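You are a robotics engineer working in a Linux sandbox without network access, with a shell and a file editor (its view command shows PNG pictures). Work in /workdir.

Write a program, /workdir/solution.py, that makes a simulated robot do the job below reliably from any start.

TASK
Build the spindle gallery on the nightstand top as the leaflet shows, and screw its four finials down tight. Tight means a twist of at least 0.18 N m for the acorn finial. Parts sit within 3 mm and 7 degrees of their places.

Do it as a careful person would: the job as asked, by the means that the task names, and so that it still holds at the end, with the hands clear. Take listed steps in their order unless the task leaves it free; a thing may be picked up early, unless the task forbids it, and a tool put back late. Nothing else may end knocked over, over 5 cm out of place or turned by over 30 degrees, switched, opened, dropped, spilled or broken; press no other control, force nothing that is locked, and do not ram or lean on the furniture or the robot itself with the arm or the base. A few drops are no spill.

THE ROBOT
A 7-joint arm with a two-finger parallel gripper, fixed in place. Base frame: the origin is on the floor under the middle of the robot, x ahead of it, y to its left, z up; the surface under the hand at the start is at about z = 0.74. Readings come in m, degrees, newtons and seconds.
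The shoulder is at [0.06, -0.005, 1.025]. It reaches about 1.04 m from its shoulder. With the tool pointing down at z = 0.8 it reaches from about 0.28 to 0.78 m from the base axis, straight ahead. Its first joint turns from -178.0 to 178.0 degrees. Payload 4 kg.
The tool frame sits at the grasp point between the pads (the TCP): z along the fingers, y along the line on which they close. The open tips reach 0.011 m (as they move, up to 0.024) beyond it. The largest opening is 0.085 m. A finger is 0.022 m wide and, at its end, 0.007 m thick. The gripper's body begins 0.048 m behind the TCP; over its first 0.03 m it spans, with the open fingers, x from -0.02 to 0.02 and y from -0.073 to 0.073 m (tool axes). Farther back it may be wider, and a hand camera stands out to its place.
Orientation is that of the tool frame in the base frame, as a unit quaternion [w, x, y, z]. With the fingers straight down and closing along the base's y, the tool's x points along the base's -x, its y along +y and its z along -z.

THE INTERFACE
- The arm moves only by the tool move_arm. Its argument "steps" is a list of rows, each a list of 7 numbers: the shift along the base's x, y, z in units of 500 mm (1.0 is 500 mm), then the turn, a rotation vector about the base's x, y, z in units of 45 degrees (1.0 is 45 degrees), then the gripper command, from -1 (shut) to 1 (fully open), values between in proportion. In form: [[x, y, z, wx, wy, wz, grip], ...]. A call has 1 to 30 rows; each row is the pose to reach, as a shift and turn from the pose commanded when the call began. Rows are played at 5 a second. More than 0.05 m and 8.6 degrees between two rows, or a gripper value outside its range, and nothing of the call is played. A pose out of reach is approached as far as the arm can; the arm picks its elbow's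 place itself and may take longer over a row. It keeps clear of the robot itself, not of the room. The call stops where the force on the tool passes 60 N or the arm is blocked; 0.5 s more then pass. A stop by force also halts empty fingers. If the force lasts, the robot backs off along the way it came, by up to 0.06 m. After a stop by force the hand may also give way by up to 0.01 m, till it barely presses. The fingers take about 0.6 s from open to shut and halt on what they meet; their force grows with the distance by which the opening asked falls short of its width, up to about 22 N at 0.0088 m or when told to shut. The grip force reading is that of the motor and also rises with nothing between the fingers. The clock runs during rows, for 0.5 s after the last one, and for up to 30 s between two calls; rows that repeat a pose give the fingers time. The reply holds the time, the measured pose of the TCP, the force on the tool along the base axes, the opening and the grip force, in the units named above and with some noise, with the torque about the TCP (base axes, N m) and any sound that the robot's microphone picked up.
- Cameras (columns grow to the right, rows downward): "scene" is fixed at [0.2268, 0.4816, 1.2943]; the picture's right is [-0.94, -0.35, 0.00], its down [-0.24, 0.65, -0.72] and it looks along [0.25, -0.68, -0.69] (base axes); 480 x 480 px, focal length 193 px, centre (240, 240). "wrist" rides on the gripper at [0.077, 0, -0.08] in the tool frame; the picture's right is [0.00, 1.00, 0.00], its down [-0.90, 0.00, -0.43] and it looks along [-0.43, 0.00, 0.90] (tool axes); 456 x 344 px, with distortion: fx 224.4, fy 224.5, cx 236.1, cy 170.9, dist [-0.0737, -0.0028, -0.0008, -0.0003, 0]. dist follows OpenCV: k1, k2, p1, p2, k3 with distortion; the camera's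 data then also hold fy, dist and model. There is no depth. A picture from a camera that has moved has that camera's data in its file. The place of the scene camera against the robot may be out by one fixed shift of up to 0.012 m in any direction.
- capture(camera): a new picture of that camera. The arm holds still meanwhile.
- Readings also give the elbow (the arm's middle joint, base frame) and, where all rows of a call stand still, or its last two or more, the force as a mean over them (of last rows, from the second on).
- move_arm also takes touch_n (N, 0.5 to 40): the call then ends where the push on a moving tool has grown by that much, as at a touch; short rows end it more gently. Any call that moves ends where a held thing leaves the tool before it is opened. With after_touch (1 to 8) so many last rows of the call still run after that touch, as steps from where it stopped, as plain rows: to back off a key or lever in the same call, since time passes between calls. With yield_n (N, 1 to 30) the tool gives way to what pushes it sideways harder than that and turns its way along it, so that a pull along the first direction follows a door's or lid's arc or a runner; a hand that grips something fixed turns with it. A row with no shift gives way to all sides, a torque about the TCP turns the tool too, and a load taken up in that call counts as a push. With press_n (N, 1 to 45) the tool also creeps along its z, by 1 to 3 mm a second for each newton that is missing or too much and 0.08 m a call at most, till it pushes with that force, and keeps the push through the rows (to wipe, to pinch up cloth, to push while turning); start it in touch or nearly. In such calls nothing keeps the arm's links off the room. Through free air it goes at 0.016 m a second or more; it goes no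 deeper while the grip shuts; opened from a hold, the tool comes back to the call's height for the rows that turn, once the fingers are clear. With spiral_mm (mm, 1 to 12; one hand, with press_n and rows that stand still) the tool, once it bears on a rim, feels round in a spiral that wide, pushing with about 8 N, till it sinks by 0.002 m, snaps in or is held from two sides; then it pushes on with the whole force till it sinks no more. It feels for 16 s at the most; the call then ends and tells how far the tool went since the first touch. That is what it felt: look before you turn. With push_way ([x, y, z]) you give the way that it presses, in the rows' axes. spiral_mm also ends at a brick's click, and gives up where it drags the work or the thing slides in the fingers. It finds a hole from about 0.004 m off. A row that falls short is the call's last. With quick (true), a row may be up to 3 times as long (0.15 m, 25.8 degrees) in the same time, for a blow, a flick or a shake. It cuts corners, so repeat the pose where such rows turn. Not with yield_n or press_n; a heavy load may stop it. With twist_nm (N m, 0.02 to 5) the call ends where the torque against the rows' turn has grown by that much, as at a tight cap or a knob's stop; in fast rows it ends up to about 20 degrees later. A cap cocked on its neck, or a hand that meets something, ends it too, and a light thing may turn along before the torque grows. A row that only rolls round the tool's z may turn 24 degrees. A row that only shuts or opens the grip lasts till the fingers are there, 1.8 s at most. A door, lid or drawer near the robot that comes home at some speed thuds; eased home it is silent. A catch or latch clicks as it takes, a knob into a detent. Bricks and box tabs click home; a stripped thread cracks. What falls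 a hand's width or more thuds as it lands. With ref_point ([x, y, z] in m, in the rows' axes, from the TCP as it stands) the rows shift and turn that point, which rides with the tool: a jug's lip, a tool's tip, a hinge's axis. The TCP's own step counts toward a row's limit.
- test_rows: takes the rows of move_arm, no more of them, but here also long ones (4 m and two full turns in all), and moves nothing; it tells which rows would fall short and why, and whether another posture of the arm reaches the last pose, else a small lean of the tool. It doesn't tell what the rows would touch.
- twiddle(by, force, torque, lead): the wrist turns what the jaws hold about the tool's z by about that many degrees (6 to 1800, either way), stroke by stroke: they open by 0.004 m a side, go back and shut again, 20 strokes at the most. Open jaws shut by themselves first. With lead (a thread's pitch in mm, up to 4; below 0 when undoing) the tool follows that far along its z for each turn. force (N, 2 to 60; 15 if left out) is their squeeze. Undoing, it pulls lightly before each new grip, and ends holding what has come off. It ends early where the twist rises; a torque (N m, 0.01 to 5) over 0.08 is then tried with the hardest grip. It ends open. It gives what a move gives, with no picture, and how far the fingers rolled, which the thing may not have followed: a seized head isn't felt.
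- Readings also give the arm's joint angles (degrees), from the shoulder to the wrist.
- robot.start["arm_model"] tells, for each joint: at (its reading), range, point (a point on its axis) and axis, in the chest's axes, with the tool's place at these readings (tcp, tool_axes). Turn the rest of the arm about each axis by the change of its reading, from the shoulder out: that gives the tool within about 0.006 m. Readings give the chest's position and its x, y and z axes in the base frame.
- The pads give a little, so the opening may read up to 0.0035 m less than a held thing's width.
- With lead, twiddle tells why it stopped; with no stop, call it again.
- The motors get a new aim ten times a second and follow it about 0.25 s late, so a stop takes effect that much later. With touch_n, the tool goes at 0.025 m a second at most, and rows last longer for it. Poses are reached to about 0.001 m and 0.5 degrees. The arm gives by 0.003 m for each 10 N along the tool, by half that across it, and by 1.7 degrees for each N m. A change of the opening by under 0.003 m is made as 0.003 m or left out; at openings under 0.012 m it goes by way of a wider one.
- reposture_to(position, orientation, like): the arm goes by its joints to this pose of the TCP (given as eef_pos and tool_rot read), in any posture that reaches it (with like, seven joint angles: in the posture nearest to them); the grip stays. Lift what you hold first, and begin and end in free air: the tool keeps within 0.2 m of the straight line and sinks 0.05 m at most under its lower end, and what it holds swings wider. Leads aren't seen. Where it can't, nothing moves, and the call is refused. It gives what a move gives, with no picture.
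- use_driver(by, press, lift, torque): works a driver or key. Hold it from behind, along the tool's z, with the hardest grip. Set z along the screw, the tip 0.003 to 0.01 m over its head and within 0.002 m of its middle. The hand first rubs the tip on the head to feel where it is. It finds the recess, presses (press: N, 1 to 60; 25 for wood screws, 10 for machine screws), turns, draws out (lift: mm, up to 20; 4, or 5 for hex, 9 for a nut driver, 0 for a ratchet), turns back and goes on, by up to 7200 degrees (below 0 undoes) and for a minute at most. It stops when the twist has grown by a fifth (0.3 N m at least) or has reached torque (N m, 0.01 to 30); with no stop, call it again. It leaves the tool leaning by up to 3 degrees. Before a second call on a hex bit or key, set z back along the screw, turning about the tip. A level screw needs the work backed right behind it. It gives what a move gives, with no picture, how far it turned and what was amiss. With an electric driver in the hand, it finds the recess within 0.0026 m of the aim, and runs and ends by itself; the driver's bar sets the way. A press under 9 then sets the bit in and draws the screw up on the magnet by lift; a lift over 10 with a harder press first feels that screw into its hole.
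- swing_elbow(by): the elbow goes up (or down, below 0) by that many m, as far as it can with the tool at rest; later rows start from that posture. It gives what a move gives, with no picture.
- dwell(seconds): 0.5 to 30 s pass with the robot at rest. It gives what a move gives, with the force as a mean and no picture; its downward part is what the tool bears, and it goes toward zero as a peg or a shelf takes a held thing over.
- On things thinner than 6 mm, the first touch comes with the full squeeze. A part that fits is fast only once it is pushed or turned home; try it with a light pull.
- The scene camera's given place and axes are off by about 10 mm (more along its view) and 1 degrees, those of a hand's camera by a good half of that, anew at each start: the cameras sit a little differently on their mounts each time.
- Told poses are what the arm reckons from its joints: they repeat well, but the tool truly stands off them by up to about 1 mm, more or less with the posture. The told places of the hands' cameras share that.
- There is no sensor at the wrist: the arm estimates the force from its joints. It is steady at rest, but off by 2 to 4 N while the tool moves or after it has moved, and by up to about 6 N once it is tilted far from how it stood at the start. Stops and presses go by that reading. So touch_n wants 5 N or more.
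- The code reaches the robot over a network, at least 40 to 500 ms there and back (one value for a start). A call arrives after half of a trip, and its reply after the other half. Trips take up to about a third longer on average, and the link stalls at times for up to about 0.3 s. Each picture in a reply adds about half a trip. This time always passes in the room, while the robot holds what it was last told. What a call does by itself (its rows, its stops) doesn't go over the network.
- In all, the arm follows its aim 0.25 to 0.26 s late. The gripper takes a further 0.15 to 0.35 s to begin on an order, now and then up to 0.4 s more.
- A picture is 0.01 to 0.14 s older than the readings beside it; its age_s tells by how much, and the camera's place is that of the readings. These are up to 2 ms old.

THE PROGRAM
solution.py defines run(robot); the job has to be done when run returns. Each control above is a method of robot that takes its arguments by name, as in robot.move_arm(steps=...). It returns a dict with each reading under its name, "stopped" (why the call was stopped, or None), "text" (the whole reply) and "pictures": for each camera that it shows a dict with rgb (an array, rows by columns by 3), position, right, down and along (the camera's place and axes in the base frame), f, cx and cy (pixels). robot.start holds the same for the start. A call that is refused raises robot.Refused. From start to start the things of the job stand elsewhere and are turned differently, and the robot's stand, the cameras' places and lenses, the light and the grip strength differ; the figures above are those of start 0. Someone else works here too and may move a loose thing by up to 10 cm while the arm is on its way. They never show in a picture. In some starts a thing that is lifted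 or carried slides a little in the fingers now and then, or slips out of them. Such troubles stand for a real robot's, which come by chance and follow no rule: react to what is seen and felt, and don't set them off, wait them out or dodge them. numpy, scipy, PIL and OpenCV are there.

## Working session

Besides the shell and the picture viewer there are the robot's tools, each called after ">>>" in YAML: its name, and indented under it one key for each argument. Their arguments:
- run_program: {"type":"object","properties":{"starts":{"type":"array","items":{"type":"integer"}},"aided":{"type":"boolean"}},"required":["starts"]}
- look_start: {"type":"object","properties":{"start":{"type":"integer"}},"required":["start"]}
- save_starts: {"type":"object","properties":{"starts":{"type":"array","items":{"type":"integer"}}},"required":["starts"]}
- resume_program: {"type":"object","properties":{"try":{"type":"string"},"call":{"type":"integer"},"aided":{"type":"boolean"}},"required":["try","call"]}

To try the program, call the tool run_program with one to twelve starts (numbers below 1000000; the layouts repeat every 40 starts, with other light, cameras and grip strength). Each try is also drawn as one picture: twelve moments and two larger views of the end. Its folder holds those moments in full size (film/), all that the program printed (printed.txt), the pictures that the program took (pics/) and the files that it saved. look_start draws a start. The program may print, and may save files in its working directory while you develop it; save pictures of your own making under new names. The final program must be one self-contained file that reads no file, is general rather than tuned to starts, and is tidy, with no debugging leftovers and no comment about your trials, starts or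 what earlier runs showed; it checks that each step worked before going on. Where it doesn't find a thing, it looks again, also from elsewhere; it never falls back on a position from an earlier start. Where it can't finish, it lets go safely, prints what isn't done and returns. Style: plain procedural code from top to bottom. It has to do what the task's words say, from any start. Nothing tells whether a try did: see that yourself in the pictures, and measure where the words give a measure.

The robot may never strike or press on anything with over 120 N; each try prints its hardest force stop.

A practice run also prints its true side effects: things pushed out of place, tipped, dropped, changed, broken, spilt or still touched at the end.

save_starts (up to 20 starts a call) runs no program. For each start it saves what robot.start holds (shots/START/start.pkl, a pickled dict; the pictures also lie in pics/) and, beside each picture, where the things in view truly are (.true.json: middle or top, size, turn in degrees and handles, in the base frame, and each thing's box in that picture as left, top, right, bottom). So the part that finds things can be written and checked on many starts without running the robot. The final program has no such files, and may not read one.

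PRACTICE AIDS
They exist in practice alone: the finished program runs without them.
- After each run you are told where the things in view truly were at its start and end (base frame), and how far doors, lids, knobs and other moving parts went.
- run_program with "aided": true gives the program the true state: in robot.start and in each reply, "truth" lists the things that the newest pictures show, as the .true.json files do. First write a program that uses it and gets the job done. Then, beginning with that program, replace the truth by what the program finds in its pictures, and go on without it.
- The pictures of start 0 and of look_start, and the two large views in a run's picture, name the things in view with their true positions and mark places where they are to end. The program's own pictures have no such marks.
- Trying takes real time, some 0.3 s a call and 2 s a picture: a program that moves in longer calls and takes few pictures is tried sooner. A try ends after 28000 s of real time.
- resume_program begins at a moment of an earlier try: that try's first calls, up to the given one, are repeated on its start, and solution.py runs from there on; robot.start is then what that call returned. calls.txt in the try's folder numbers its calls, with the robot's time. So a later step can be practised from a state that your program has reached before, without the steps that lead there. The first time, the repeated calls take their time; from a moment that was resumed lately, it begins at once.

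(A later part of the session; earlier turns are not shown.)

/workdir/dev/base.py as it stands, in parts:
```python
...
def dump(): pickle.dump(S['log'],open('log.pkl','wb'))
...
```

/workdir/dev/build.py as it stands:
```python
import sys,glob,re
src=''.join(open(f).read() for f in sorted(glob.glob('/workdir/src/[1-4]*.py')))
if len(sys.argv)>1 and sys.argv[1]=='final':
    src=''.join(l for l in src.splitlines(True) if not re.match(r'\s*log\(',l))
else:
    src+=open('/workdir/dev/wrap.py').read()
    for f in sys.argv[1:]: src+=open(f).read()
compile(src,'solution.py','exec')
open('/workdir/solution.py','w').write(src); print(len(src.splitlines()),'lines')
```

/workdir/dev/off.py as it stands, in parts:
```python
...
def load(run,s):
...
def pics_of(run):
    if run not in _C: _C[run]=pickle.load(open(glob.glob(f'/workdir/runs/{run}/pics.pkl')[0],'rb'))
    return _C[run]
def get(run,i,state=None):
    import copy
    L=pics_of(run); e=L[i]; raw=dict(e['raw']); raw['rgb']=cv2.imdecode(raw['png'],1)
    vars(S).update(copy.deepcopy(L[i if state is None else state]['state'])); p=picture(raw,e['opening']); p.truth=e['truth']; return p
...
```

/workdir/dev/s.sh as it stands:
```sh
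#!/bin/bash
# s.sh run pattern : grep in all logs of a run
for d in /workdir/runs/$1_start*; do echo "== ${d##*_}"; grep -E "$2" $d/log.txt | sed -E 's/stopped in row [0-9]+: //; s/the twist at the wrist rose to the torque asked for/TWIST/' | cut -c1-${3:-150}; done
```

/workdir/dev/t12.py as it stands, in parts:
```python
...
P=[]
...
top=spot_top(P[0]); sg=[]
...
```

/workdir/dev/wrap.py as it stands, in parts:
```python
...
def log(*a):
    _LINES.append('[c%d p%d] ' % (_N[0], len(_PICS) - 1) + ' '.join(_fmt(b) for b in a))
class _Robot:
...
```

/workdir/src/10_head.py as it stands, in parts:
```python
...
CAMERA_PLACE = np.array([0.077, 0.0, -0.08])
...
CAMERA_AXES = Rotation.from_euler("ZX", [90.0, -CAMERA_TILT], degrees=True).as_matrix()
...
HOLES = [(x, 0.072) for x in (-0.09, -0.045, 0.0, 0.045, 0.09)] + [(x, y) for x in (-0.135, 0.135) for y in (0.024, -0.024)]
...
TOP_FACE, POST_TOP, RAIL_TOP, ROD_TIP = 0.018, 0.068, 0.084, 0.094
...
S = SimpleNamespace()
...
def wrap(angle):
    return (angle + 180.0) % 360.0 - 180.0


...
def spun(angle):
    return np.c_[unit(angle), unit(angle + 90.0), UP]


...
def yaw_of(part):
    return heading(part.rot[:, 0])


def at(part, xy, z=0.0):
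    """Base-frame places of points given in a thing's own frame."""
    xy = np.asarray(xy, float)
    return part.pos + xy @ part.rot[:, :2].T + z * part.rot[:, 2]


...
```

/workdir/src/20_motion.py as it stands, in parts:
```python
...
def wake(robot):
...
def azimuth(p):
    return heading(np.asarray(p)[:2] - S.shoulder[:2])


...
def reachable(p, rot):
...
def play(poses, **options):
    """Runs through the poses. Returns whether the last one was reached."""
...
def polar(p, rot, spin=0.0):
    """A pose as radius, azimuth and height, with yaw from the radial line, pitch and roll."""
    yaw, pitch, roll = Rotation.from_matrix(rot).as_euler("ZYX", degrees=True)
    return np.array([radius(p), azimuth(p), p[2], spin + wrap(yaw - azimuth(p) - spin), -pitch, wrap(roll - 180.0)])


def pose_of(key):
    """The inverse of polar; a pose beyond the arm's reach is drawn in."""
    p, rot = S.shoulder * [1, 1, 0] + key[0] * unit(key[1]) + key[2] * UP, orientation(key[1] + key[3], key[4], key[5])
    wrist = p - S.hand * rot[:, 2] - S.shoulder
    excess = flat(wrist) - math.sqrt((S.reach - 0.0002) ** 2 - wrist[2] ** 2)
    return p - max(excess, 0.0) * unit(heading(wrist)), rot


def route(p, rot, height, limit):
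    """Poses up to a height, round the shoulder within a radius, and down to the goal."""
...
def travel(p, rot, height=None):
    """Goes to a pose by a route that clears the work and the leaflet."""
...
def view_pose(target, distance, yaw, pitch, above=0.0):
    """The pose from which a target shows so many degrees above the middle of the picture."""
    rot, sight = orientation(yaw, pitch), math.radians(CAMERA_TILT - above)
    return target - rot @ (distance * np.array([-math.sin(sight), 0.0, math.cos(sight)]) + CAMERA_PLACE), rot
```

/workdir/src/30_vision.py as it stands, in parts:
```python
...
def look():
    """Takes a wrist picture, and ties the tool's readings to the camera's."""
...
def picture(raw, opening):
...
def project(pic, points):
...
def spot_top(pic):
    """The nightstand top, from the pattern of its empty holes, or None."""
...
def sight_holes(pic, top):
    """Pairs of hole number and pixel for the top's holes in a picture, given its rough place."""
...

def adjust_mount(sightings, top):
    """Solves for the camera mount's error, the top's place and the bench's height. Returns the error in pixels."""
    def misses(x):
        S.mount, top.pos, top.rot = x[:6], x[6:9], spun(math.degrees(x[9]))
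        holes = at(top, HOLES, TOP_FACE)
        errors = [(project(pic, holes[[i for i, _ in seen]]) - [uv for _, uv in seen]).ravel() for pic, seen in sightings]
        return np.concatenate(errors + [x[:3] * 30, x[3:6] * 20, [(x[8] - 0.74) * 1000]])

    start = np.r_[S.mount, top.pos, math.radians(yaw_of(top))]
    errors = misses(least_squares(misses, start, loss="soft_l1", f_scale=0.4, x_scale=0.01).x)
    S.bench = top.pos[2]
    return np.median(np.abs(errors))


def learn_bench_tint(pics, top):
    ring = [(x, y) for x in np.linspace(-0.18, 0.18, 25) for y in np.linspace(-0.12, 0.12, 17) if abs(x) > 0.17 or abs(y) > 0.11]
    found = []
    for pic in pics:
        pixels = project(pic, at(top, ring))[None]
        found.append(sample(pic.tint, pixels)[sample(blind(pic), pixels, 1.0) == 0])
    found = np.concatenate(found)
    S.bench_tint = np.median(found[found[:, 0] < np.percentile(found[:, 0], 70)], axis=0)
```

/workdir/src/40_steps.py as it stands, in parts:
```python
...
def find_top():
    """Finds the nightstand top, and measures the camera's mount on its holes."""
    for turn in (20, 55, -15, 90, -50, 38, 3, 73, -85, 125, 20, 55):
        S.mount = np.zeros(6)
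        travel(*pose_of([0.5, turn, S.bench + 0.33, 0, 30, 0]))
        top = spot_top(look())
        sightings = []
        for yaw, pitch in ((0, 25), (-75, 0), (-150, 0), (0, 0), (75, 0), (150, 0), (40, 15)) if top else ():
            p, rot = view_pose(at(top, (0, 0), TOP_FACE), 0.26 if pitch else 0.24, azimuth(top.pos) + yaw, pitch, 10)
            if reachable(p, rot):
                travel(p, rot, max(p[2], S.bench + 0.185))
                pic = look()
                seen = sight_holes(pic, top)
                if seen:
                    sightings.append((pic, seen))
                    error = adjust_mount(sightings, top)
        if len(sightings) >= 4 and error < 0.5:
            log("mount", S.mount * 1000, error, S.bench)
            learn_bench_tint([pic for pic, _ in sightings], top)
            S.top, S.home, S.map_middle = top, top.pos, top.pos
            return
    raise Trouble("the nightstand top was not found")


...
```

View /workdir/dev/o.png

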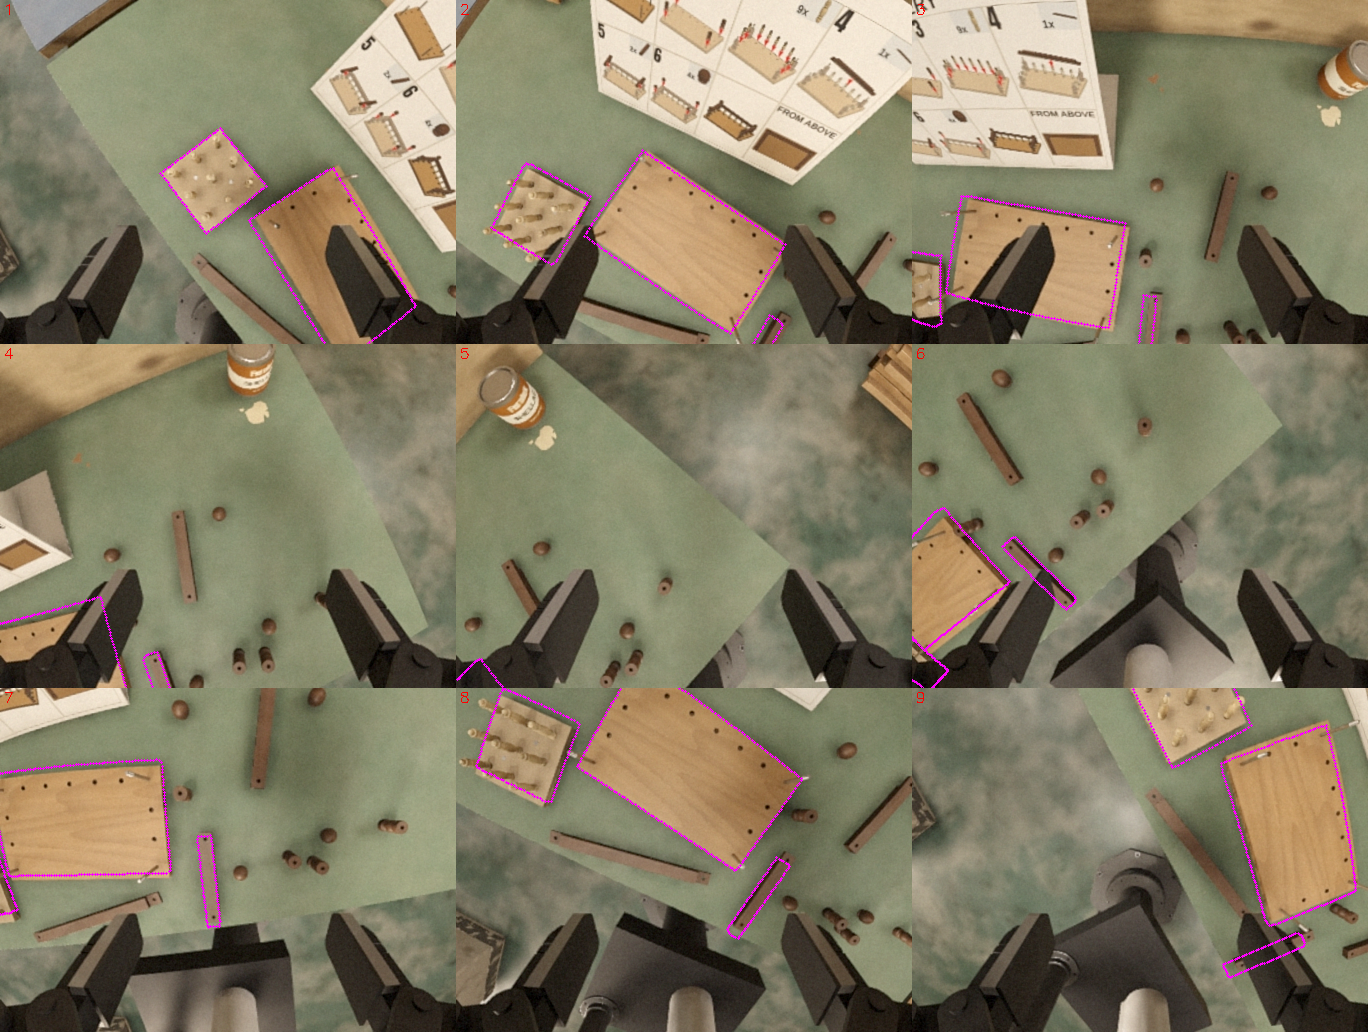

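```bash
cd /workdir && sed -i '/^ims=\[draw/,$d' dev/t12.py && cat >> dev/t12.py <<'E'
for p,seen in sg:
    H=at(top,HOLES,TOP_FACE); r=project(p,H[[i for i,_ in seen]])-[uv for _,uv in seen]
    print(np.round(polar(p.tool_pos,p.tool_rot),3),p.raw['age_s'],np.abs(r).mean(0),r.mean(0))
for p in P[:1]:
    print(sight_holes(p,top))
E
python3 dev/t12.py 021_start9; python3 dev/t12.py 021_start14 2>&1 | tail -12; dev/s.sh 020 "mount"; dev/s.sh 021 mount 2>/dev/null
```

```text
0.16725310090161827 [-0.   -0.    0.02  0.    0.02 -0.03] 0.739935394193792
[-0.04 -0.3 ]
leaflet 0.45116267
short rail (np.float64(0.6058091286307054), 0.0006910358627432652)
{'post': 4, 'spindle': 0, 'long rail': 1, 'short rail': 1, 'finial': 4}
[-0.0012 -0.      0.0157  0.0039  0.0227 -0.0296] [0.4775 0.2105 0.7399] -95.11563922165067 [7, 7, 7, 8, 7, 9, 8]
[ 0.384 27.634  0.91  -0.074 24.789 -0.082] 0.034 [0.4066 0.2755] [-0.4066 -0.0612]
[  0.464  28.404   0.91  -76.377  -0.188  -0.013] 0.041 [0.3614 1.0621] [-0.3614  1.0621]
[   0.477   27.464    0.909 -150.815    0.107    0.111] 0.032 [0.8022 0.5728] [0.8022 0.5728]
[ 0.454 26.662  0.91  -0.108  0.044 -0.037] 0.048 [1.0518 0.1938] [-1.0518 -0.1419]
[ 0.465 25.103  0.91  76.658 -0.106 -0.03 ] 0.03 [0.0364 0.6539] [-0.0181 -0.6539]
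[  0.478  25.931   0.909 150.536   0.146  -0.027] 0.054 [0.4602 0.5813] [ 0.4602 -0.5813]
[ 0.43  22.202  0.921 44.507 15.055  0.052] 0.043 [0.6032 0.6523] [-0.6032 -0.6523]
[(0, array([176.6195, 166.9604])), (1, array([198.4788, 178.1773])), (2, array([220.6843, 189.2691])), (3, array([242.9891, 200.5891])), (4, array([265.6192, 212.0701])), (5, array([142.6099, 179.3426])), (6, array([130.5236, 202.8657])), (7, array([276.0826, 247.6427])), (8, array([264.2387, 271.9445]))]
    take_stock(pics)
    ~~~~~~~~~~^^^^^^
  File "/workdir/src/35_map.py", line 91, in take_stock
    if fit(S.top, pics, 4)[0] < 0.6:
       ~~~^^^^^^^^^^^^^^^^
  File "/workdir/src/30_vision.py", line 173, in fit
    rows, values, weights = np.vstack(rows), np.concatenate(values), np.concatenate(weights)
                            ~~~~~~~~~^^^^^^
    return _nx.concatenate(arrs, 0, dtype=dtype, casting=casting)
           ~~~~~~~~~~~~~~~^^^^^^^^^^^^^^^^^^^^^^^^^^^^^^^^^^^^^^^
ValueError: need at least one array to concatenate
== start10
[c18 p7] mount [ 6.36 -3.83 -0.1  -2.08 -7.47  5.99] 0.0861 0.74
== start12
[c18 p7] mount [-1.29 -6.61  5.84  1.62 -1.52  5.31] 0.0896 0.74
== start2
[c18 p7] mount [ 2.15 -4.85 -3.01 -0.04 -9.8   3.43] 0.0999 0.74
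== start25
[c18 p7] mount [  3.64  -0.79  -1.59  -6.62  -3.09 -16.27] 0.101 0.74
== start4
[c20 p8] mount [ 3.94  1.35  5.63  5.44  0.56 11.84] 0.106 0.741
== start5
[c18 p7] mount [  5.29   4.02 -14.75  -4.56  -5.61   3.16] 0.0943 0.741
== start7
[c18 p7] mount [ -2.15  -5.52   4.97 -10.05   2.4   -4.85] 0.102 0.74
== start8
[c18 p7] mount [ 0.92 -2.17 -4.85 -1.32  8.32 -5.41] 0.0784 0.741
== start13
== start14
== start15
[c18 p7] mount [ 1.29  5.27  9.83  2.85 -1.19  6.79] 0.0812 0.741
== start16
[c18 p7] mount [ 3.   -8.12  6.32 -6.13 -1.71 16.51] 0.128 0.74
== start17
[c20 p8] mount [ -7.72   6.11  -3.17 -12.32   7.56   1.13] 0.0708 0.741
== start9
```

```bash
cd /workdir && cat > dev/t13.py <<'E'
exec(open('/workdir/dev/t12.py').read().split('S.top, S.home')[0])
np.set_printoptions(precision=4)
def show():
    print(S.mount*1000,top.pos,yaw_of(top))
    for p,seen in sg:
        H=at(top,HOLES,TOP_FACE); r=project(p,H[[i for i,_ in seen]])-[uv for _,uv in seen]
        print(np.round(polar(p.tool_pos,p.tool_rot),3),p.raw['age_s'],np.abs(r).mean(0),r.mean(0))
show()
S.mount=np.zeros(6); print(adjust_mount(sg,top)); show()
for p in P[:1]+P[8:18]:
    seen=sight_holes(p,top)
    if seen:
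        H=at(top,HOLES,TOP_FACE); r=project(p,H[[i for i,_ in seen]])-[uv for _,uv in seen]; print(len(seen),r.mean(0),p.raw['age_s'])
E
python3 dev/t13.py 021_start9
```

```text
0.16725310090161827 [-0.   -0.    0.02  0.    0.02 -0.03] 0.739935394193792
[-0.04 -0.3 ]
[ -1.1899  -0.0221  15.6648   3.906   22.7034 -29.587 ] [0.4779 0.2096 0.7399] -95.03589541399224
[ 0.384 27.634  0.91  -0.074 24.789 -0.082] 0.034 [0.3888 0.2169] [0.3888 0.0274]
[  0.464  28.404   0.91  -76.377  -0.188  -0.013] 0.041 [0.2419 0.1727] [-0.1008  0.1683]
[   0.477   27.464    0.909 -150.815    0.107    0.111] 0.032 [0.1261 0.166 ] [0.1141 0.166 ]
[ 0.454 26.662  0.91  -0.108  0.044 -0.037] 0.048 [0.1119 0.1087] [-0.0808 -0.091 ]
[ 0.465 25.103  0.91  76.658 -0.106 -0.03 ] 0.03 [0.165  0.1048] [0.1453 0.1048]
[  0.478  25.931   0.909 150.536   0.146  -0.027] 0.054 [0.2667 0.2116] [-0.2667 -0.2116]
[ 0.43  22.202  0.921 44.507 15.055  0.052] 0.043 [0.0957 0.1053] [ 0.011  -0.0817]
0.16725306810803886
[ -1.1899  -0.0221  15.6648   3.906   22.7034 -29.587 ] [0.4779 0.2096 0.7399] -95.03589464627396
[ 0.384 27.634  0.91  -0.074 24.789 -0.082] 0.034 [0.3888 0.2169] [0.3888 0.0274]
[  0.464  28.404   0.91  -76.377  -0.188  -0.013] 0.041 [0.2419 0.1727] [-0.1008  0.1683]
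[   0.477   27.464    0.909 -150.815    0.107    0.111] 0.032 [0.1261 0.166 ] [0.1141 0.166 ]
[ 0.454 26.662  0.91  -0.108  0.044 -0.037] 0.048 [0.1119 0.1087] [-0.0808 -0.091 ]
[ 0.465 25.103  0.91  76.658 -0.106 -0.03 ] 0.03 [0.165  0.1048] [0.1453 0.1048]
[  0.478  25.931   0.909 150.536   0.146  -0.027] 0.054 [0.2667 0.2116] [-0.2667 -0.2116]
[ 0.43  22.202  0.921 44.507 15.055  0.052] 0.043 [0.0957 0.1053] [ 0.011  -0.0817]
9 [-3.5887 -0.9579] 0.049
4 [-7.6257  5.7859] 0.03
6 [-4.4848  3.793 ] 0.051
9 [-3.7658  0.0072] 0.039
8 [-4.9741 -3.2564] 0.037
3 [-7.8341 -5.4206] 0.048
4 [-6.5403 -7.042 ] 0.05
9 [-1.9146 -5.5889] 0.025
9 [0.8331 0.1494] 0.023
9 [-2.1344  5.2987] 0.045
```

```bash
cd /workdir && cat > dev/t14.py <<'E'
exec(open('/workdir/dev/off.py').read())
import json,re
np.set_printoptions(precision=2)
def pics_dir(run):
    P=[]
    for f in sorted(glob.glob(f'runs/{run}/pics/*_wrist.png'))[1:19]:
        raw=json.load(open(f[:-3]+'json')); raw={k:np.array(v) if isinstance(v,list) else v for k,v in raw.items()}
        raw['rgb']=cv2.imread(f)[...,::-1]; P.append(picture(raw,0.085))
    return P
runs=[r[5:] for r in sorted(glob.glob('runs/020*'))]+['021_start9','021_start15','021_start16','021_start17','021_start13']
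out={}
for run in runs:
    try:
        n=len(pics_of(run)); P=[get(run,i) for i in range(19)]
    except Exception as e: P=pics_dir(run)
    S.top=S.rack=S.leaflet=S.held=None; S.loose,S.built=[],[]; S.mount=np.zeros(6); S.bench=0.74; S.shoulder=np.array([0.06,0,1.025])
    k=next(i for i,p in enumerate(P) if spot_top(p) is not None)
    top=spot_top(P[k]); sg=[]
    for p in P[k+1:k+8]:
        seen=sight_holes(p,top)
        if seen: sg.append((p,seen)); e=adjust_mount(sg,top)
    far=[(p,sight_holes(p,top)) for p in [P[k]]+P[k+8:k+18]]
    far=[(p,s) for p,s in far if len(s)>=5]
    T=json.load(open('shots/%s/pics/000_scene.true.json'%run.split('start')[1]))['things']
    t=[x for x in T if x['name']=='nightstand top'][0]
    for p,_ in sg+far: p.rgb=p.tint=None; p.raw.pop('rgb',None); p.raw.pop('png',None)
    out[run]=(sg,far,top,t)
    print(run,S.mount*1000,(top.pos[:2]-t['centre'][:2])*1000,yaw_of(top),t['yaw'],len(sg),len(far))
pickle.dump(out,open('dev/cal.pkl','wb'))
E
python3 dev/t14.py
```

```text
020_start10 [ 6.36 -3.83 -0.1  -2.08 -7.47  5.99] [0.44 0.89] -91.2893593889194 -91.0 7 8
020_start12 [-1.29 -6.61  5.84  1.62 -1.52  5.31] [-0.67  1.83] 149.5443665193441 150.0 7 10
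020_start2 [ 2.15 -4.85 -3.01 -0.04 -9.8   3.43] [1.07 0.04] -92.83167701036618 -93.0 7 8
020_start25 [  3.64  -0.79  -1.59  -6.62  -3.09 -16.27] [0.62 2.29] 94.55833344216683 95.0 7 7
020_start4 [ 3.94  1.35  5.63  5.44  0.56 11.84] [-0.99 -0.  ] -48.582951242251475 -48.0 7 6
020_start5 [  5.29   4.02 -14.75  -4.56  -5.61   3.16] [0.68 1.02] -40.44669297990118 -40.0 7 4
020_start7 [ -2.15  -5.52   4.97 -10.05   2.4   -4.85] [-0.02  0.04] -90.30470652625408 -90.0 7 9
020_start8 [ 0.92 -2.17 -4.85 -1.32  8.32 -5.41] [ 0.5  -0.69] 86.11537439367656 86.0 7 7
021_start9 [ -1.19  -0.02  15.66   3.91  22.7  -29.59] [-1.13 -0.4 ] -95.03589541399224 -97.0 7 7
021_start15 [ 1.29  5.27  9.83  2.85 -1.19  6.79] [1.84 0.66] -75.25533244202761 -75.0 7 6
021_start16 [ 3.   -8.12  6.32 -6.13 -1.71 16.51] [0.25 0.59] -90.37055098955526 -90.0 7 10
021_start17 [ -7.72   6.11  -3.17 -12.32   7.56   1.13] [ 0.23 -1.35] 143.94644130853737 144.0 7 8
021_start13 [  2.28   0.32  -0.42   6.48  -6.37 -13.58] [-0.82  0.38] -104.37857365707907 -105.0 7 8
```

```bash
cd /workdir && cat > dev/t15.py <<'E'
exec(open('/workdir/dev/off.py').read())
import copy
D=pickle.load(open('dev/cal.pkl','rb'))
def solve(sightings,top,ks,free=False,prior=(30,20)):
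    f0=[(p.raw['f'],p.raw['fy']) for p,_ in sightings]
    def misses(x):
        S.mount, top.pos, top.rot = x[:6], x[6:9], spun(math.degrees(x[9]))
        holes = at(top, HOLES, TOP_FACE); E=[]
        for (pic,seen),k,f in zip(sightings,ks,f0):
            pic.raw['f'],pic.raw['fy']=f[0]*(1+x[10]*free),f[1]*(1+x[10]*free)
            r=project(pic, holes[[i for i, _ in seen]]) - [uv for _, uv in seen]
            E.append((r-(1-k)*r.mean(0)).ravel())
            pic.raw['f'],pic.raw['fy']=f
        return np.concatenate(E + [x[:3] * prior[0], x[3:6] * prior[1], [(x[8] - 0.74) * 1000, x[10]]])
    r=least_squares(misses, np.r_[np.zeros(6), top.pos, math.radians(yaw_of(top)),0], loss="soft_l1", f_scale=0.4, x_scale=0.01)
    e=misses(r.x); return r.x,np.median(np.abs(e))
def tipshift(x,ref):
    # apparent shift of a point near the fingertips between two mounts
    P=CAMERA_AXES.T@(np.array([0,0,0.06])-CAMERA_PLACE)
    f=lambda m: m[:3]+Rotation.from_rotvec(m[3:6]).apply(P)
    return CAMERA_AXES@(f(x)-f(ref))*1000
for run,(sg,far,top,t) in D.items():
    print(run,t['yaw'],sg[0][0].raw['f'])
    ref=None
    for name,sgs,ks,free in (('near',sg,[1]*7,0),('all',sg+far,[1]*30,0),('all k',sg+far,[.1]+[.3]*5+[.1]*20,0),('all k f',sg+far,[.1]+[.3]*5+[.1]*20,1),('near k',sg,[.1]+[.3]*5+[.1],0),('near+1 k',sg+far[:1],[.1]+[.3]*5+[.1]*3,0)):
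        x,e=solve(sgs,copy.deepcopy(top),ks,free)
        ref=x if ref is None else ref
        print('   %-9s'%name,x[:6]*1000,(x[6:9]-[*t['centre'][:2],0.74])*1000,'yaw %.2f f %.4f e %.3f'%(wrap(math.degrees(x[9])-t['yaw']),x[10],e),tipshift(x,ref))
E
python3 dev/t15.py
```

```text
020_start10 -91.0 224.4
   near      [ 6.36 -3.83 -0.1  -2.08 -7.47  5.99] [0.44 0.89 0.21] yaw -0.29 f 0.0000 e 0.085 [0. 0. 0.]
   all       [ 5.79 -3.86 -0.14 -2.21 -4.67  3.11] [0.43 0.92 0.24] yaw -0.08 f 0.0000 e 0.098 [ 0.02 -0.1  -0.03]
   all k     [ 6.15 -3.48  0.12 -0.35 -6.04  2.75] [0.42 0.93 0.09] yaw -0.08 f 0.0000 e 0.054 [-0.17  0.05  0.18]
   all k f   [ 6.19 -3.59 -0.31 -0.82 -6.15  2.58] [0.42 0.92 0.05] yaw -0.07 f 0.0017 e 0.057 [ 0.05  0.07 -0.2 ]
   near k    [ 6.31 -3.68  0.13 -1.04 -7.11  4.83] [0.4  0.91 0.02] yaw -0.22 f 0.0000 e 0.044 [-0.08  0.01  0.22]
   near+1 k  [ 6.21 -3.63  0.12 -0.82 -6.47  3.49] [0.41 0.91 0.04] yaw -0.13 f 0.0000 e 0.046 [-0.1   0.03  0.21]
020_start12 150.0 224.4
   near      [-1.29 -6.61  5.84  1.62 -1.52  5.31] [-0.67  1.83  0.42] yaw -0.46 f 0.0000 e 0.086 [0. 0. 0.]
   all       [-1.54 -6.9   5.47 -0.18 -0.22  4.28] [-0.68  1.83  0.81] yaw -0.39 f 0.0000 e 0.110 [ 0.17 -0.03 -0.35]
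   all k     [-1.33 -6.93  6.12  0.88 -0.92  2.92] [-0.59  1.8   0.11] yaw -0.32 f 0.0000 e 0.060 [0.06 0.07 0.34]
   all k f   [-1.31 -6.98  5.96  0.68 -1.01  3.  ] [-0.6   1.79  0.1 ] yaw -0.33 f 0.0007 e 0.060 [0.15 0.08 0.19]
   near k    [-1.21 -7.03  6.2   0.81 -2.07  5.57] [-0.58  1.78  0.04] yaw -0.48 f 0.0000 e 0.053 [ 0.11 -0.01  0.44]
   near+1 k  [-1.35 -6.99  6.2   0.97 -1.03  2.93] [-0.58  1.78  0.04] yaw -0.32 f 0.0000 e 0.049 [0.09 0.04 0.44]
020_start2 -93.0 224.4
   near      [ 2.15 -4.85 -3.01 -0.04 -9.8   3.43] [1.07 0.04 0.3 ] yaw 0.17 f 0.0000 e 0.099 [0. 0. 0.]
   all       [ 1.51 -4.88 -3.33 -0.4  -6.67  0.07] [1.08 0.07 0.38] yaw 0.39 f 0.0000 e 0.120 [ 0.11 -0.11 -0.3 ]
   all k     [ 1.81 -4.85 -2.73  0.56 -7.8  -0.51] [1.08 0.09 0.07] yaw 0.41 f 0.0000 e 0.065 [-0.04  0.01  0.3 ]
   all k f   [ 1.86 -4.88 -3.07  0.4  -7.94 -0.58] [1.1  0.09 0.05] yaw 0.42 f 0.0013 e 0.066 [ 0.11  0.04 -0.  ]
   near k    [ 1.85 -5.08 -2.75 -0.3  -7.9  -1.31] [1.09 0.07 0.03] yaw 0.46 f 0.0000 e 0.061 [0.05 0.04 0.32]
   near+1 k  [ 1.77 -5.07 -2.74 -0.25 -7.34 -2.55] [1.08 0.07 0.04] yaw 0.54 f 0.0000 e 0.067 [0.05 0.06 0.32]
020_start25 95.0 224.4
   near      [  3.64  -0.79  -1.59  -6.62  -3.09 -16.27] [0.62 2.29 0.17] yaw -0.44 f 0.0000 e 0.100 [0. 0. 0.]
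   all       [  3.35  -1.1   -1.73  -8.02  -1.81 -16.95] [0.63 2.31 0.35] yaw -0.39 f 0.0000 e 0.099 [ 0.14 -0.08 -0.1 ]
   all k     [  3.63  -0.65  -1.47  -5.85  -2.82 -17.26] [0.6  2.22 0.1 ] yaw -0.38 f 0.0000 e 0.064 [-0.07  0.04  0.11]
   all k f   [  3.67  -0.81  -2.25  -6.55  -2.93 -17.46] [0.57 2.22 0.05] yaw -0.37 f 0.0030 e 0.063 [ 0.31  0.06 -0.58]
   near k    [  3.62  -0.74  -1.46  -6.01  -2.52 -18.66] [0.58 2.22 0.03] yaw -0.30 f 0.0000 e 0.059 [-0.02  0.09  0.14]
   near+1 k  [  3.49  -0.72  -1.46  -5.94  -1.59 -20.85] [0.59 2.22 0.04] yaw -0.17 f 0.0000 e 0.063 [-0.03  0.13  0.14]
020_start4 -48.0 224.4
   near      [ 3.94  1.35  5.63  5.44  0.56 11.84] [-0.99 -0.    0.53] yaw -0.58 f 0.0000 e 0.103 [0. 0. 0.]
   all       [3.49 1.39 5.2  5.11 3.82 4.81] [-0.96 -0.    0.9 ] yaw -0.13 f 0.0000 e 0.101 [ 0.09  0.13 -0.43]
   all k     [3.53 1.19 6.03 5.78 3.4  5.26] [-1.03  0.1   0.08] yaw -0.16 f 0.0000 e 0.068 [0.02 0.1  0.46]
   all k f   [3.54 1.17 5.94 5.71 3.39 5.22] [-1.02  0.1   0.07] yaw -0.16 f 0.0004 e 0.070 [0.06 0.1  0.38]
   near k    [3.59 1.13 6.07 5.66 2.22 9.68] [-1.05  0.09  0.03] yaw -0.44 f 0.0000 e 0.065 [ 0.04 -0.07  0.51]
   near+1 k  [3.52 1.09 6.05 5.47 2.82 8.05] [-1.05  0.1   0.04] yaw -0.33 f 0.0000 e 0.066 [ 0.05 -0.03  0.49]
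020_start5 -40.0 224.4
   near      [  5.29   4.02 -14.75  -4.56  -5.61   3.16] [0.68 1.02 0.54] yaw -0.45 f 0.0000 e 0.094 [0. 0. 0.]
   all       [  4.62   3.93 -14.71  -4.8   -2.65   0.47] [0.69 1.02 0.54] yaw -0.26 f 0.0000 e 0.091 [ 0.03 -0.17  0.05]
   all k     [  4.87   4.11 -14.24  -3.37  -3.48  -0.3 ] [0.67 1.   0.04] yaw -0.23 f 0.0000 e 0.059 [-0.13 -0.04  0.51]
   all k f   [  4.89   4.08 -14.38  -3.5   -3.56  -0.19] [0.68 1.   0.03] yaw -0.23 f 0.0005 e 0.056 [-0.06 -0.04  0.39]
   near k    [  5.09   4.27 -14.19  -2.67  -5.08   3.22] [0.67 0.99 0.02] yaw -0.44 f 0.0000 e 0.060 [-0.2  -0.11  0.54]
   near+1 k  [  4.91   4.23 -14.2   -2.81  -3.71   0.07] [0.68 0.99 0.02] yaw -0.24 f 0.0000 e 0.059 [-0.18 -0.05  0.54]
020_start7 -90.0 224.4
   near      [ -2.15  -5.52   4.97 -10.05   2.4   -4.85] [-0.02  0.04 -0.17] yaw -0.30 f 0.0000 e 0.102 [0. 0. 0.]
   all       [-2.98 -5.28  5.1  -8.97  6.01 -6.28] [-0.03  0.04 -0.27] yaw -0.16 f 0.0000 e 0.113 [-0.12 -0.24  0.1 ]
   all k     [-2.62 -4.93  4.86 -7.87  4.57 -7.53] [-0.02  0.09  0.07] yaw -0.12 f 0.0000 e 0.073 [-0.18 -0.1  -0.19]
   all k f   [-2.58 -5.05  4.44 -8.37  4.42 -7.63] [-0.02  0.08  0.03] yaw -0.11 f 0.0016 e 0.073 [ 0.04 -0.08 -0.55]
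   near k    [-2.28 -5.32  4.81 -9.48  2.31 -3.13] [-0.03  0.07  0.02] yaw -0.40 f 0.0000 e 0.072 [-0.03 -0.17 -0.18]
   near+1 k  [-2.57 -5.22  4.83 -9.08  4.09 -6.63] [-0.03  0.07  0.04] yaw -0.18 f 0.0000 e 0.076 [-0.07 -0.14 -0.18]
020_start8 86.0 224.4
   near      [ 0.92 -2.17 -4.85 -1.32  8.32 -5.41] [ 0.5  -0.69  0.51] yaw 0.12 f 0.0000 e 0.075 [0. 0. 0.]
   all       [ 1.06 -2.4  -4.82 -2.33  7.29 -2.46] [ 0.56 -0.64  0.7 ] yaw -0.06 f 0.0000 e 0.088 [ 0.05 -0.04  0.05]
   all k     [ 1.24 -2.2  -4.33 -0.64  5.63  0.47] [ 0.45 -0.78  0.04] yaw -0.24 f 0.0000 e 0.055 [-0.1  -0.16  0.54]
   all k f   [ 1.24 -2.29 -4.94 -1.04  5.66  0.3 ] [ 0.43 -0.78  0.01] yaw -0.23 f 0.0023 e 0.057 [ 0.18 -0.15 -0.  ]
   near k    [ 1.07 -2.12 -4.34 -0.23  6.58 -0.96] [ 0.43 -0.79  0.01] yaw -0.15 f 0.0000 e 0.055 [-0.11 -0.16  0.53]
   near+1 k  [ 1.08 -2.11 -4.34 -0.22  6.49 -0.63] [ 0.44 -0.78  0.02] yaw -0.17 f 0.0000 e 0.051 [-0.12 -0.17  0.52]
021_start9 -97.0 224.4
   near      [ -1.19  -0.02  15.66   3.91  22.7  -29.59] [-1.13 -0.4  -0.06] yaw 1.96 f 0.0000 e 0.167 [0. 0. 0.]
   all       [ 0.17 -0.38 15.64  2.42 10.74  1.47] [-1.23 -0.26 -0.11] yaw 0.03 f 0.0000 e 0.184 [ 0.06 -0.82  0.02]
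   all k     [ 0.28 -0.12 15.63  3.42  9.74  1.01] [-1.14 -0.43 -0.04] yaw 0.04 f 0.0000 e 0.077 [-0.03 -0.87 -0.02]
   all k f   [ 0.24 -0.08 15.92  3.61  9.86  1.15] [-1.15 -0.42 -0.02] yaw 0.03 f -0.0012 e 0.073 [-0.17 -0.89  0.24]
   near k    [ 0.26 -0.01 15.62  3.77  9.17  3.71] [-1.13 -0.43 -0.  ] yaw -0.11 f 0.0000 e 0.078 [-0.08 -1.   -0.05]
   near+1 k  [ 0.16  0.05 15.63  4.02 10.08  1.49] [-1.13 -0.42  0.01] yaw 0.02 f 0.0000 e 0.083 [-0.1  -0.94 -0.05]
021_start15 -75.0 224.4
   near      [ 1.29  5.27  9.83  2.85 -1.19  6.79] [1.84 0.66 1.3 ] yaw -0.26 f 0.0000 e 0.081 [0. 0. 0.]
   all       [1.06 5.2  9.67 2.3  0.47 3.66] [1.84 0.67 1.45] yaw -0.05 f 0.0000 e 0.091 [ 0.06  0.06 -0.15]
   all k     [ 1.32  4.65 10.93  2.45 -0.77  3.88] [1.78 0.69 0.13] yaw -0.08 f 0.0000 e 0.066 [0.03 0.12 1.23]
   all k f   [ 1.34  4.58 10.52  2.12 -0.85  3.81] [1.8 0.7 0.1] yaw -0.08 f 0.0017 e 0.063 [0.23 0.13 0.87]
   near k    [ 1.29  4.57 10.97  2.37 -1.05  5.41] [1.76 0.69 0.07] yaw -0.18 f 0.0000 e 0.068 [0.07 0.03 1.3 ]
   near+1 k  [ 1.15  4.55 10.96  2.23  0.03  3.09] [1.77 0.68 0.07] yaw -0.03 f 0.0000 e 0.069 [0.08 0.09 1.29]
021_start16 -90.0 224.4
   near      [ 3.   -8.12  6.32 -6.13 -1.71 16.51] [0.25 0.59 0.2 ] yaw -0.37 f 0.0000 e 0.127 [0. 0. 0.]
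   all       [ 2.95 -8.29  6.2  -6.9  -1.25 16.04] [0.22 0.66 0.24] yaw -0.34 f 0.0000 e 0.124 [ 0.1   0.03 -0.09]
   all k     [ 3.11 -7.99  6.49 -5.21 -2.16 15.87] [0.19 0.69 0.08] yaw -0.34 f 0.0000 e 0.063 [-0.06  0.05  0.17]
   all k f   [ 3.12 -8.01  6.4  -5.31 -2.2  15.85] [0.19 0.68 0.07] yaw -0.34 f 0.0003 e 0.063 [-0.01  0.05  0.1 ]
   near k    [ 2.94 -8.22  6.47 -6.09 -1.53 15.23] [0.19 0.65 0.04] yaw -0.30 f 0.0000 e 0.066 [ 0.03 -0.02  0.19]
   near+1 k  [ 3.11 -8.18  6.48 -5.96 -2.37 16.33] [0.19 0.65 0.05] yaw -0.37 f 0.0000 e 0.069 [0.01 0.   0.19]
021_start17 144.0 224.4
   near      [ -7.72   6.11  -3.17 -12.32   7.56   1.13] [ 0.23 -1.35  0.59] yaw -0.05 f 0.0000 e 0.070 [0. 0. 0.]
   all       [ -7.43   5.9   -3.61 -13.68   6.27   2.44] [ 0.18 -1.37  0.9 ] yaw -0.13 f 0.0000 e 0.088 [ 0.19  0.07 -0.42]
   all k     [ -7.35   5.79  -2.7  -12.57   5.52   3.33] [ 0.17 -1.27  0.07] yaw -0.19 f 0.0000 e 0.069 [0.06 0.02 0.54]
   all k f   [ -7.35   5.78  -2.74 -12.6    5.51   3.34] [ 0.17 -1.27  0.07] yaw -0.19 f 0.0002 e 0.069 [0.08 0.02 0.5 ]
   near k    [ -7.61   5.74  -2.65 -12.49   6.13   4.78] [ 0.2  -1.33  0.02] yaw -0.28 f 0.0000 e 0.055 [ 0.09 -0.15  0.61]
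   near+1 k  [ -7.77   5.81  -2.64 -12.34   7.47   1.67] [ 0.21 -1.33  0.04] yaw -0.08 f 0.0000 e 0.064 [ 0.04 -0.07  0.6 ]
021_start13 -105.0 224.4
   near      [  2.28   0.32  -0.42   6.48  -6.37 -13.58] [-0.82  0.38  0.52] yaw 0.62 f 0.0000 e 0.069 [0. 0. 0.]
   all       [ 2.51  0.42 -0.54  6.44 -9.32 -2.3 ] [-0.87  0.49  0.8 ] yaw -0.06 f 0.0000 e 0.104 [-0.04 -0.34 -0.15]
   all k     [  2.88   0.38   0.1    7.5  -10.73  -3.7 ] [-0.88  0.34  0.09] yaw 0.01 f 0.0000 e 0.055 [-0.13 -0.18  0.51]
   all k f   [  2.95   0.29  -0.3    7.09 -10.92  -3.87] [-0.87  0.34  0.06] yaw 0.02 f 0.0015 e 0.056 [ 0.07 -0.14  0.16]
   near k    [  2.78   0.24   0.1    7.11 -10.23  -4.77] [-0.89  0.31  0.03] yaw 0.08 f 0.0000 e 0.044 [-0.06 -0.19  0.55]
   near+1 k  [  2.86   0.33   0.11   7.43 -10.55  -4.54] [-0.88  0.32  0.04] yaw 0.06 f 0.0000 e 0.048 [-0.09 -0.17  0.55]
```

```bash
cd /workdir && python3 - <<'E'
import re
s=open('src/30_vision.py').read()
old=s[s.index("def adjust_mount"):s.index("def learn_bench_tint")]
new='''def adjust_mount(sightings, top):
    """Solves for the camera mount's error, the top's place and the bench's height. Returns the error in pixels.

    The arm's own error shifts a picture as a whole, more so in a leaning posture, so such a shift counts for little.
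    """
    def misses(x):
        S.mount, top.pos, top.rot = x[:6], x[6:9], spun(math.degrees(x[9]))
        holes = at(top, HOLES, TOP_FACE)
        errors = [x[:3] * 30, x[3:6] * 20, [(x[8] - 0.74) * 1000]]
        for pic, seen in sightings:
            miss = project(pic, holes[[i for i, _ in seen]]) - [pixel for _, pixel in seen]
            errors.append((miss - (0.7 if pic.tool_rot[2, 2] < -0.99 else 0.9) * miss.mean(axis=0)).ravel())
        return np.concatenate(errors)

    start = np.r_[S.mount, top.pos, math.radians(yaw_of(top))]
    errors = misses(least_squares(misses, start, loss="soft_l1", f_scale=0.4, x_scale=0.01).x)
    S.bench = top.pos[2]
    return np.median(np.abs(errors))


'''
open('src/30_vision.py','w').write(s.replace(old,new))
s=open('src/40_steps.py').read()
old=s[s.index("        top = spot_top(look())"):s.index("            log(\"mount\"")]
new='''        wide = look()
        top, sightings = spot_top(wide), []
        for yaw, pitch in ((0, 25), (-75, 0), (-150, 0), (0, 0), (75, 0), (150, 0), (40, 15)) if top else ():
            p, rot = view_pose(at(top, (0, 0), TOP_FACE), 0.26 if pitch else 0.24, azimuth(top.pos) + yaw, pitch, 10)
            if reachable(p, rot):
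                travel(p, rot, max(p[2], S.bench + 0.185))
                pic = look()
                seen = sight_holes(pic, top)
                if seen:
                    sightings.append((pic, seen))
                    adjust_mount(sightings, top)
        if len(sightings) >= 4:
            seen = sight_holes(wide, top)
            error = adjust_mount(sightings + [(wide, seen)] * bool(seen), top)
        if len(sightings) >= 4 and error < 0.3:
'''
open('src/40_steps.py','w').write(s.replace(old,new))
E
python3 -c "
import json
T=json.load(open('shots/14/pics/000_scene.true.json'))['things']
for t in T: print(t['name'],t['centre'],t.get('yaw'))" | head -8; cat runs/021_start14/pics/023_wrist.json | tr -d '\n ' | cut -c1-200
```

```text
nightstand top [0.525, 0.216, 0.787] -82.0
corner post [0.405, -0.251, 0.765] -21.0
corner post [0.37, -0.189, 0.765] 144.0
corner post [0.712, -0.164, 0.765] 13.0
corner post [0.611, -0.012, 0.765] 20.0
turned spindle [0.395, 0.52, 0.783] -90.0
turned spindle [0.395, 0.475, 0.783] -90.0
turned spindle [0.395, 0.43, 0.783] -90.0
{"position":[0.5261,0.2184,1.0183],"right":[0.9051,-0.4251,0.0001],"down":[-0.4177,-0.8892,0.1867],"along":[-0.0793,-0.1691,-0.9824],"f":224.4,"cx":236.1,"cy":170.9,"fy":224.5,"dist":[-0.0737,-0.0028,
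```

View /workdir/runs/021_start14/film.png

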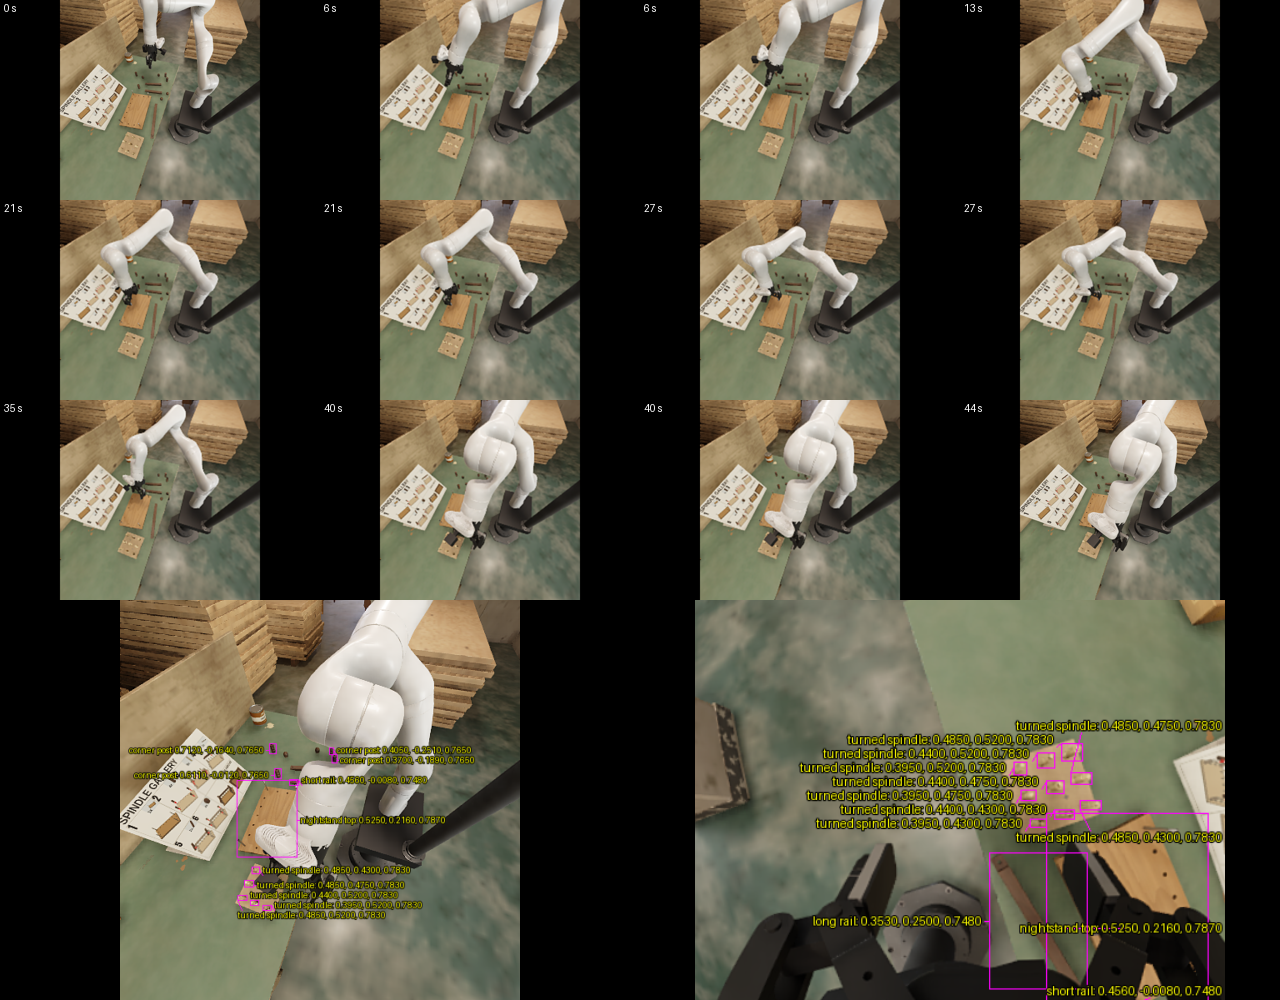

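```bash
cd /workdir && python3 - <<'E'
import json,math,pickle,numpy as np
for s in range(40):
    T=json.load(open(f'shots/{s}/pics/000_scene.true.json'))['things']
    c=json.load(open(f'shots/{s}/pics/000_scene.json'))['position']
    st=pickle.load(open(f'shots/{s}/start.pkl','rb'))
    az=lambda p: math.degrees(math.atan2(p[1],p[0]-0.06))
    A=[(az(t['centre']),t['name'],math.hypot(t['centre'][0]-0.06,t['centre'][1])) for t in T]
    top=[a for a in A if 'top' in a[1]][0]
    print(s,np.round(c,2),'az %.0f r %.2f'%(az(c),math.hypot(c[0]-.06,c[1])),'top %.0f'%top[0],'max %.0f %s %.2f'%max(A),'min %.0f %s %.2f'%min(A),len(A))
print(st['arm_model'].keys(), st.keys())
E
```

```text
0 [0.23 0.48 1.29] az 71 r 0.51 top 14 max 56 turned spindle 0.51 min -60 corner post 0.50 16
1 [0.4  0.5  1.45] az 56 r 0.60 top 66 max 94 turned spindle 0.68 min 19 corner post 0.56 16
2 [ 0.06 -0.48  1.45] az -90 r 0.48 top 24 max 53 turned spindle 0.65 min -31 short rail 0.50 16
3 [0.4  0.64 1.45] az 62 r 0.72 top 67 max 94 turned spindle 0.68 min 22 corner post 0.49 16
4 [0.4  0.64 1.45] az 62 r 0.73 top 64 max 97 turned spindle 0.65 min 6 corner post 0.56 16
5 [0.07 0.5  1.29] az 89 r 0.50 top 54 max 84 turned spindle 0.65 min 18 corner post 0.58 16
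6 [0.06 0.49 1.45] az 90 r 0.49 top 55 max 84 turned spindle 0.65 min 12 corner post 0.53 16
7 [0.23 0.49 1.29] az 71 r 0.52 top 23 max 55 turned spindle 0.58 min -42 corner post 0.38 16
8 [0.07 0.63 1.46] az 89 r 0.63 top 14 max 47 turned spindle 0.64 min -38 corner post 0.60 16
9 [ 0.06 -0.49  1.46] az -89 r 0.49 top 27 max 56 turned spindle 0.52 min -43 corner post 0.47 16
10 [0.39 0.63 1.3 ] az 62 r 0.71 top 19 max 55 turned spindle 0.58 min -17 corner post 0.57 16
11 [0.07 0.64 1.3 ] az 90 r 0.64 top 11 max 56 turned spindle 0.51 min -55 corner post 0.43 16
12 [0.22 0.49 1.45] az 72 r 0.52 top 62 max 94 turned spindle 0.61 min 22 corner post 0.73 16
13 [0.23 0.63 1.29] az 75 r 0.66 top 22 max 61 turned spindle 0.59 min -51 corner post 0.39 16
14 [0.22 0.49 1.45] az 71 r 0.51 top 25 max 57 turned spindle 0.62 min -36 corner post 0.43 16
15 [0.23 0.49 1.29] az 71 r 0.52 top 30 max 60 turned spindle 0.66 min -33 corner post 0.35 16
16 [0.39 0.49 1.45] az 56 r 0.59 top 30 max 63 turned spindle 0.64 min -17 corner post 0.34 16
17 [0.39 0.64 1.29] az 62 r 0.72 top 65 max 97 turned spindle 0.65 min 15 corner post 0.47 16
18 [0.06 0.64 1.29] az 90 r 0.64 top 54 max 87 turned spindle 0.61 min 7 corner post 0.58 16
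19 [0.06 0.64 1.29] az 90 r 0.64 top 60 max 88 turned spindle 0.68 min 5 corner post 0.56 16
20 [0.23 0.49 1.45] az 71 r 0.52 top 16 max 56 turned spindle 0.51 min -44 corner post 0.48 16
21 [0.4  0.49 1.45] az 55 r 0.60 top 54 max 91 turned spindle 0.58 min 12 corner post 0.39 16
22 [0.22 0.5  1.45] az 72 r 0.52 top 64 max 94 turned spindle 0.68 min 19 corner post 0.50 16
23 [0.23 0.64 1.45] az 75 r 0.66 top 20 max 57 turned spindle 0.62 min -32 corner post 0.48 16
24 [0.06 0.65 1.29] az 90 r 0.65 top 54 max 87 turned spindle 0.61 min 21 corner post 0.77 16
25 [0.23 0.49 1.29] az 71 r 0.52 top 24 max 57 turned spindle 0.62 min -30 corner post 0.63 16
26 [0.23 0.49 1.45] az 71 r 0.52 top 25 max 59 turned spindle 0.55 min -47 corner post 0.46 16
27 [0.4  0.49 1.45] az 56 r 0.60 top 67 max 94 turned spindle 0.68 min 24 corner post 0.60 16
28 [ 0.06 -0.49  1.45] az -91 r 0.49 top 20 max 43 long rail 0.31 min -44 short rail 0.50 12
29 [ 0.06 -0.63  1.3 ] az -90 r 0.63 top 31 max 63 turned spindle 0.64 min -29 corner post 0.42 16
30 [0.23 0.64 1.45] az 75 r 0.66 top 21 max 55 turned spindle 0.58 min -26 corner post 0.53 16
31 [0.4  0.63 1.45] az 62 r 0.72 top 21 max 59 turned spindle 0.55 min -36 corner post 0.57 16
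32 [0.4  0.64 1.45] az 62 r 0.72 top 61 max 94 turned spindle 0.61 min 3 corner post 0.49 16
33 [0.06 0.5  1.29] az 90 r 0.50 top 58 max 91 turned spindle 0.65 min 18 corner post 0.67 16
34 [0.22 0.49 1.45] az 72 r 0.52 top 63 max 97 long rail 0.64 min 21 corner post 0.56 16
35 [0.06 0.63 1.46] az 90 r 0.63 top 16 max 47 turned spindle 0.64 min -36 corner post 0.56 16
36 [0.4  0.63 1.29] az 61 r 0.72 top 25 max 53 turned spindle 0.65 min -35 corner post 0.52 16
37 [ 0.39 -0.63  1.3 ] az -62 r 0.71 top 66 max 88 turned spindle 0.68 min 13 corner post 0.49 16
38 [0.06 0.63 1.46] az 90 r 0.63 top 28 max 61 turned spindle 0.59 min -18 corner post 0.66 16
39 [0.06 0.64 1.29] az 90 r 0.64 top 66 max 97 turned spindle 0.65 min 4 corner post 0.48 16
dict_keys(['at', 'range', 'point', 'axis', 'slides', 'tcp', 'tool_axes']) dict_keys(['stopped', 'text', 'clock', 'eef_pos', 'tool_rot', 'wrist_force', 'moment', 'opening', 'grip_force', 'joint angles', 'elbow', 'chest position', 'chest axes', 'pictures', 'arm_model'])
```

```bash
cd /workdir && cat > dev/x2.py <<'E'

def run(robot):
    robot=_Robot(robot); wake(robot); look()
    S.bench=0.74
    p,rot=pose_of([0.52,75,S.bench+0.33,0,32,0])
    print(S.reply['joint angles'])
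    poses=route(p,rot,S.bench+0.33,1.0)
    print(len(poses),play(poses+poses[-1:]*2)); print(S.reply['text'])
    rows=[[*((p-S.aim)/0.5),*(Rotation.from_matrix(rot@S.aim_rot.T).as_rotvec(degrees=True)/45),1]]
    print(robot.test_rows(steps=np.array(rows).tolist())['text'])
    print(polar(S.pos,S.rot))
E
python3 dev/build.py dev/x2.py
```

```text
1251 lines
```

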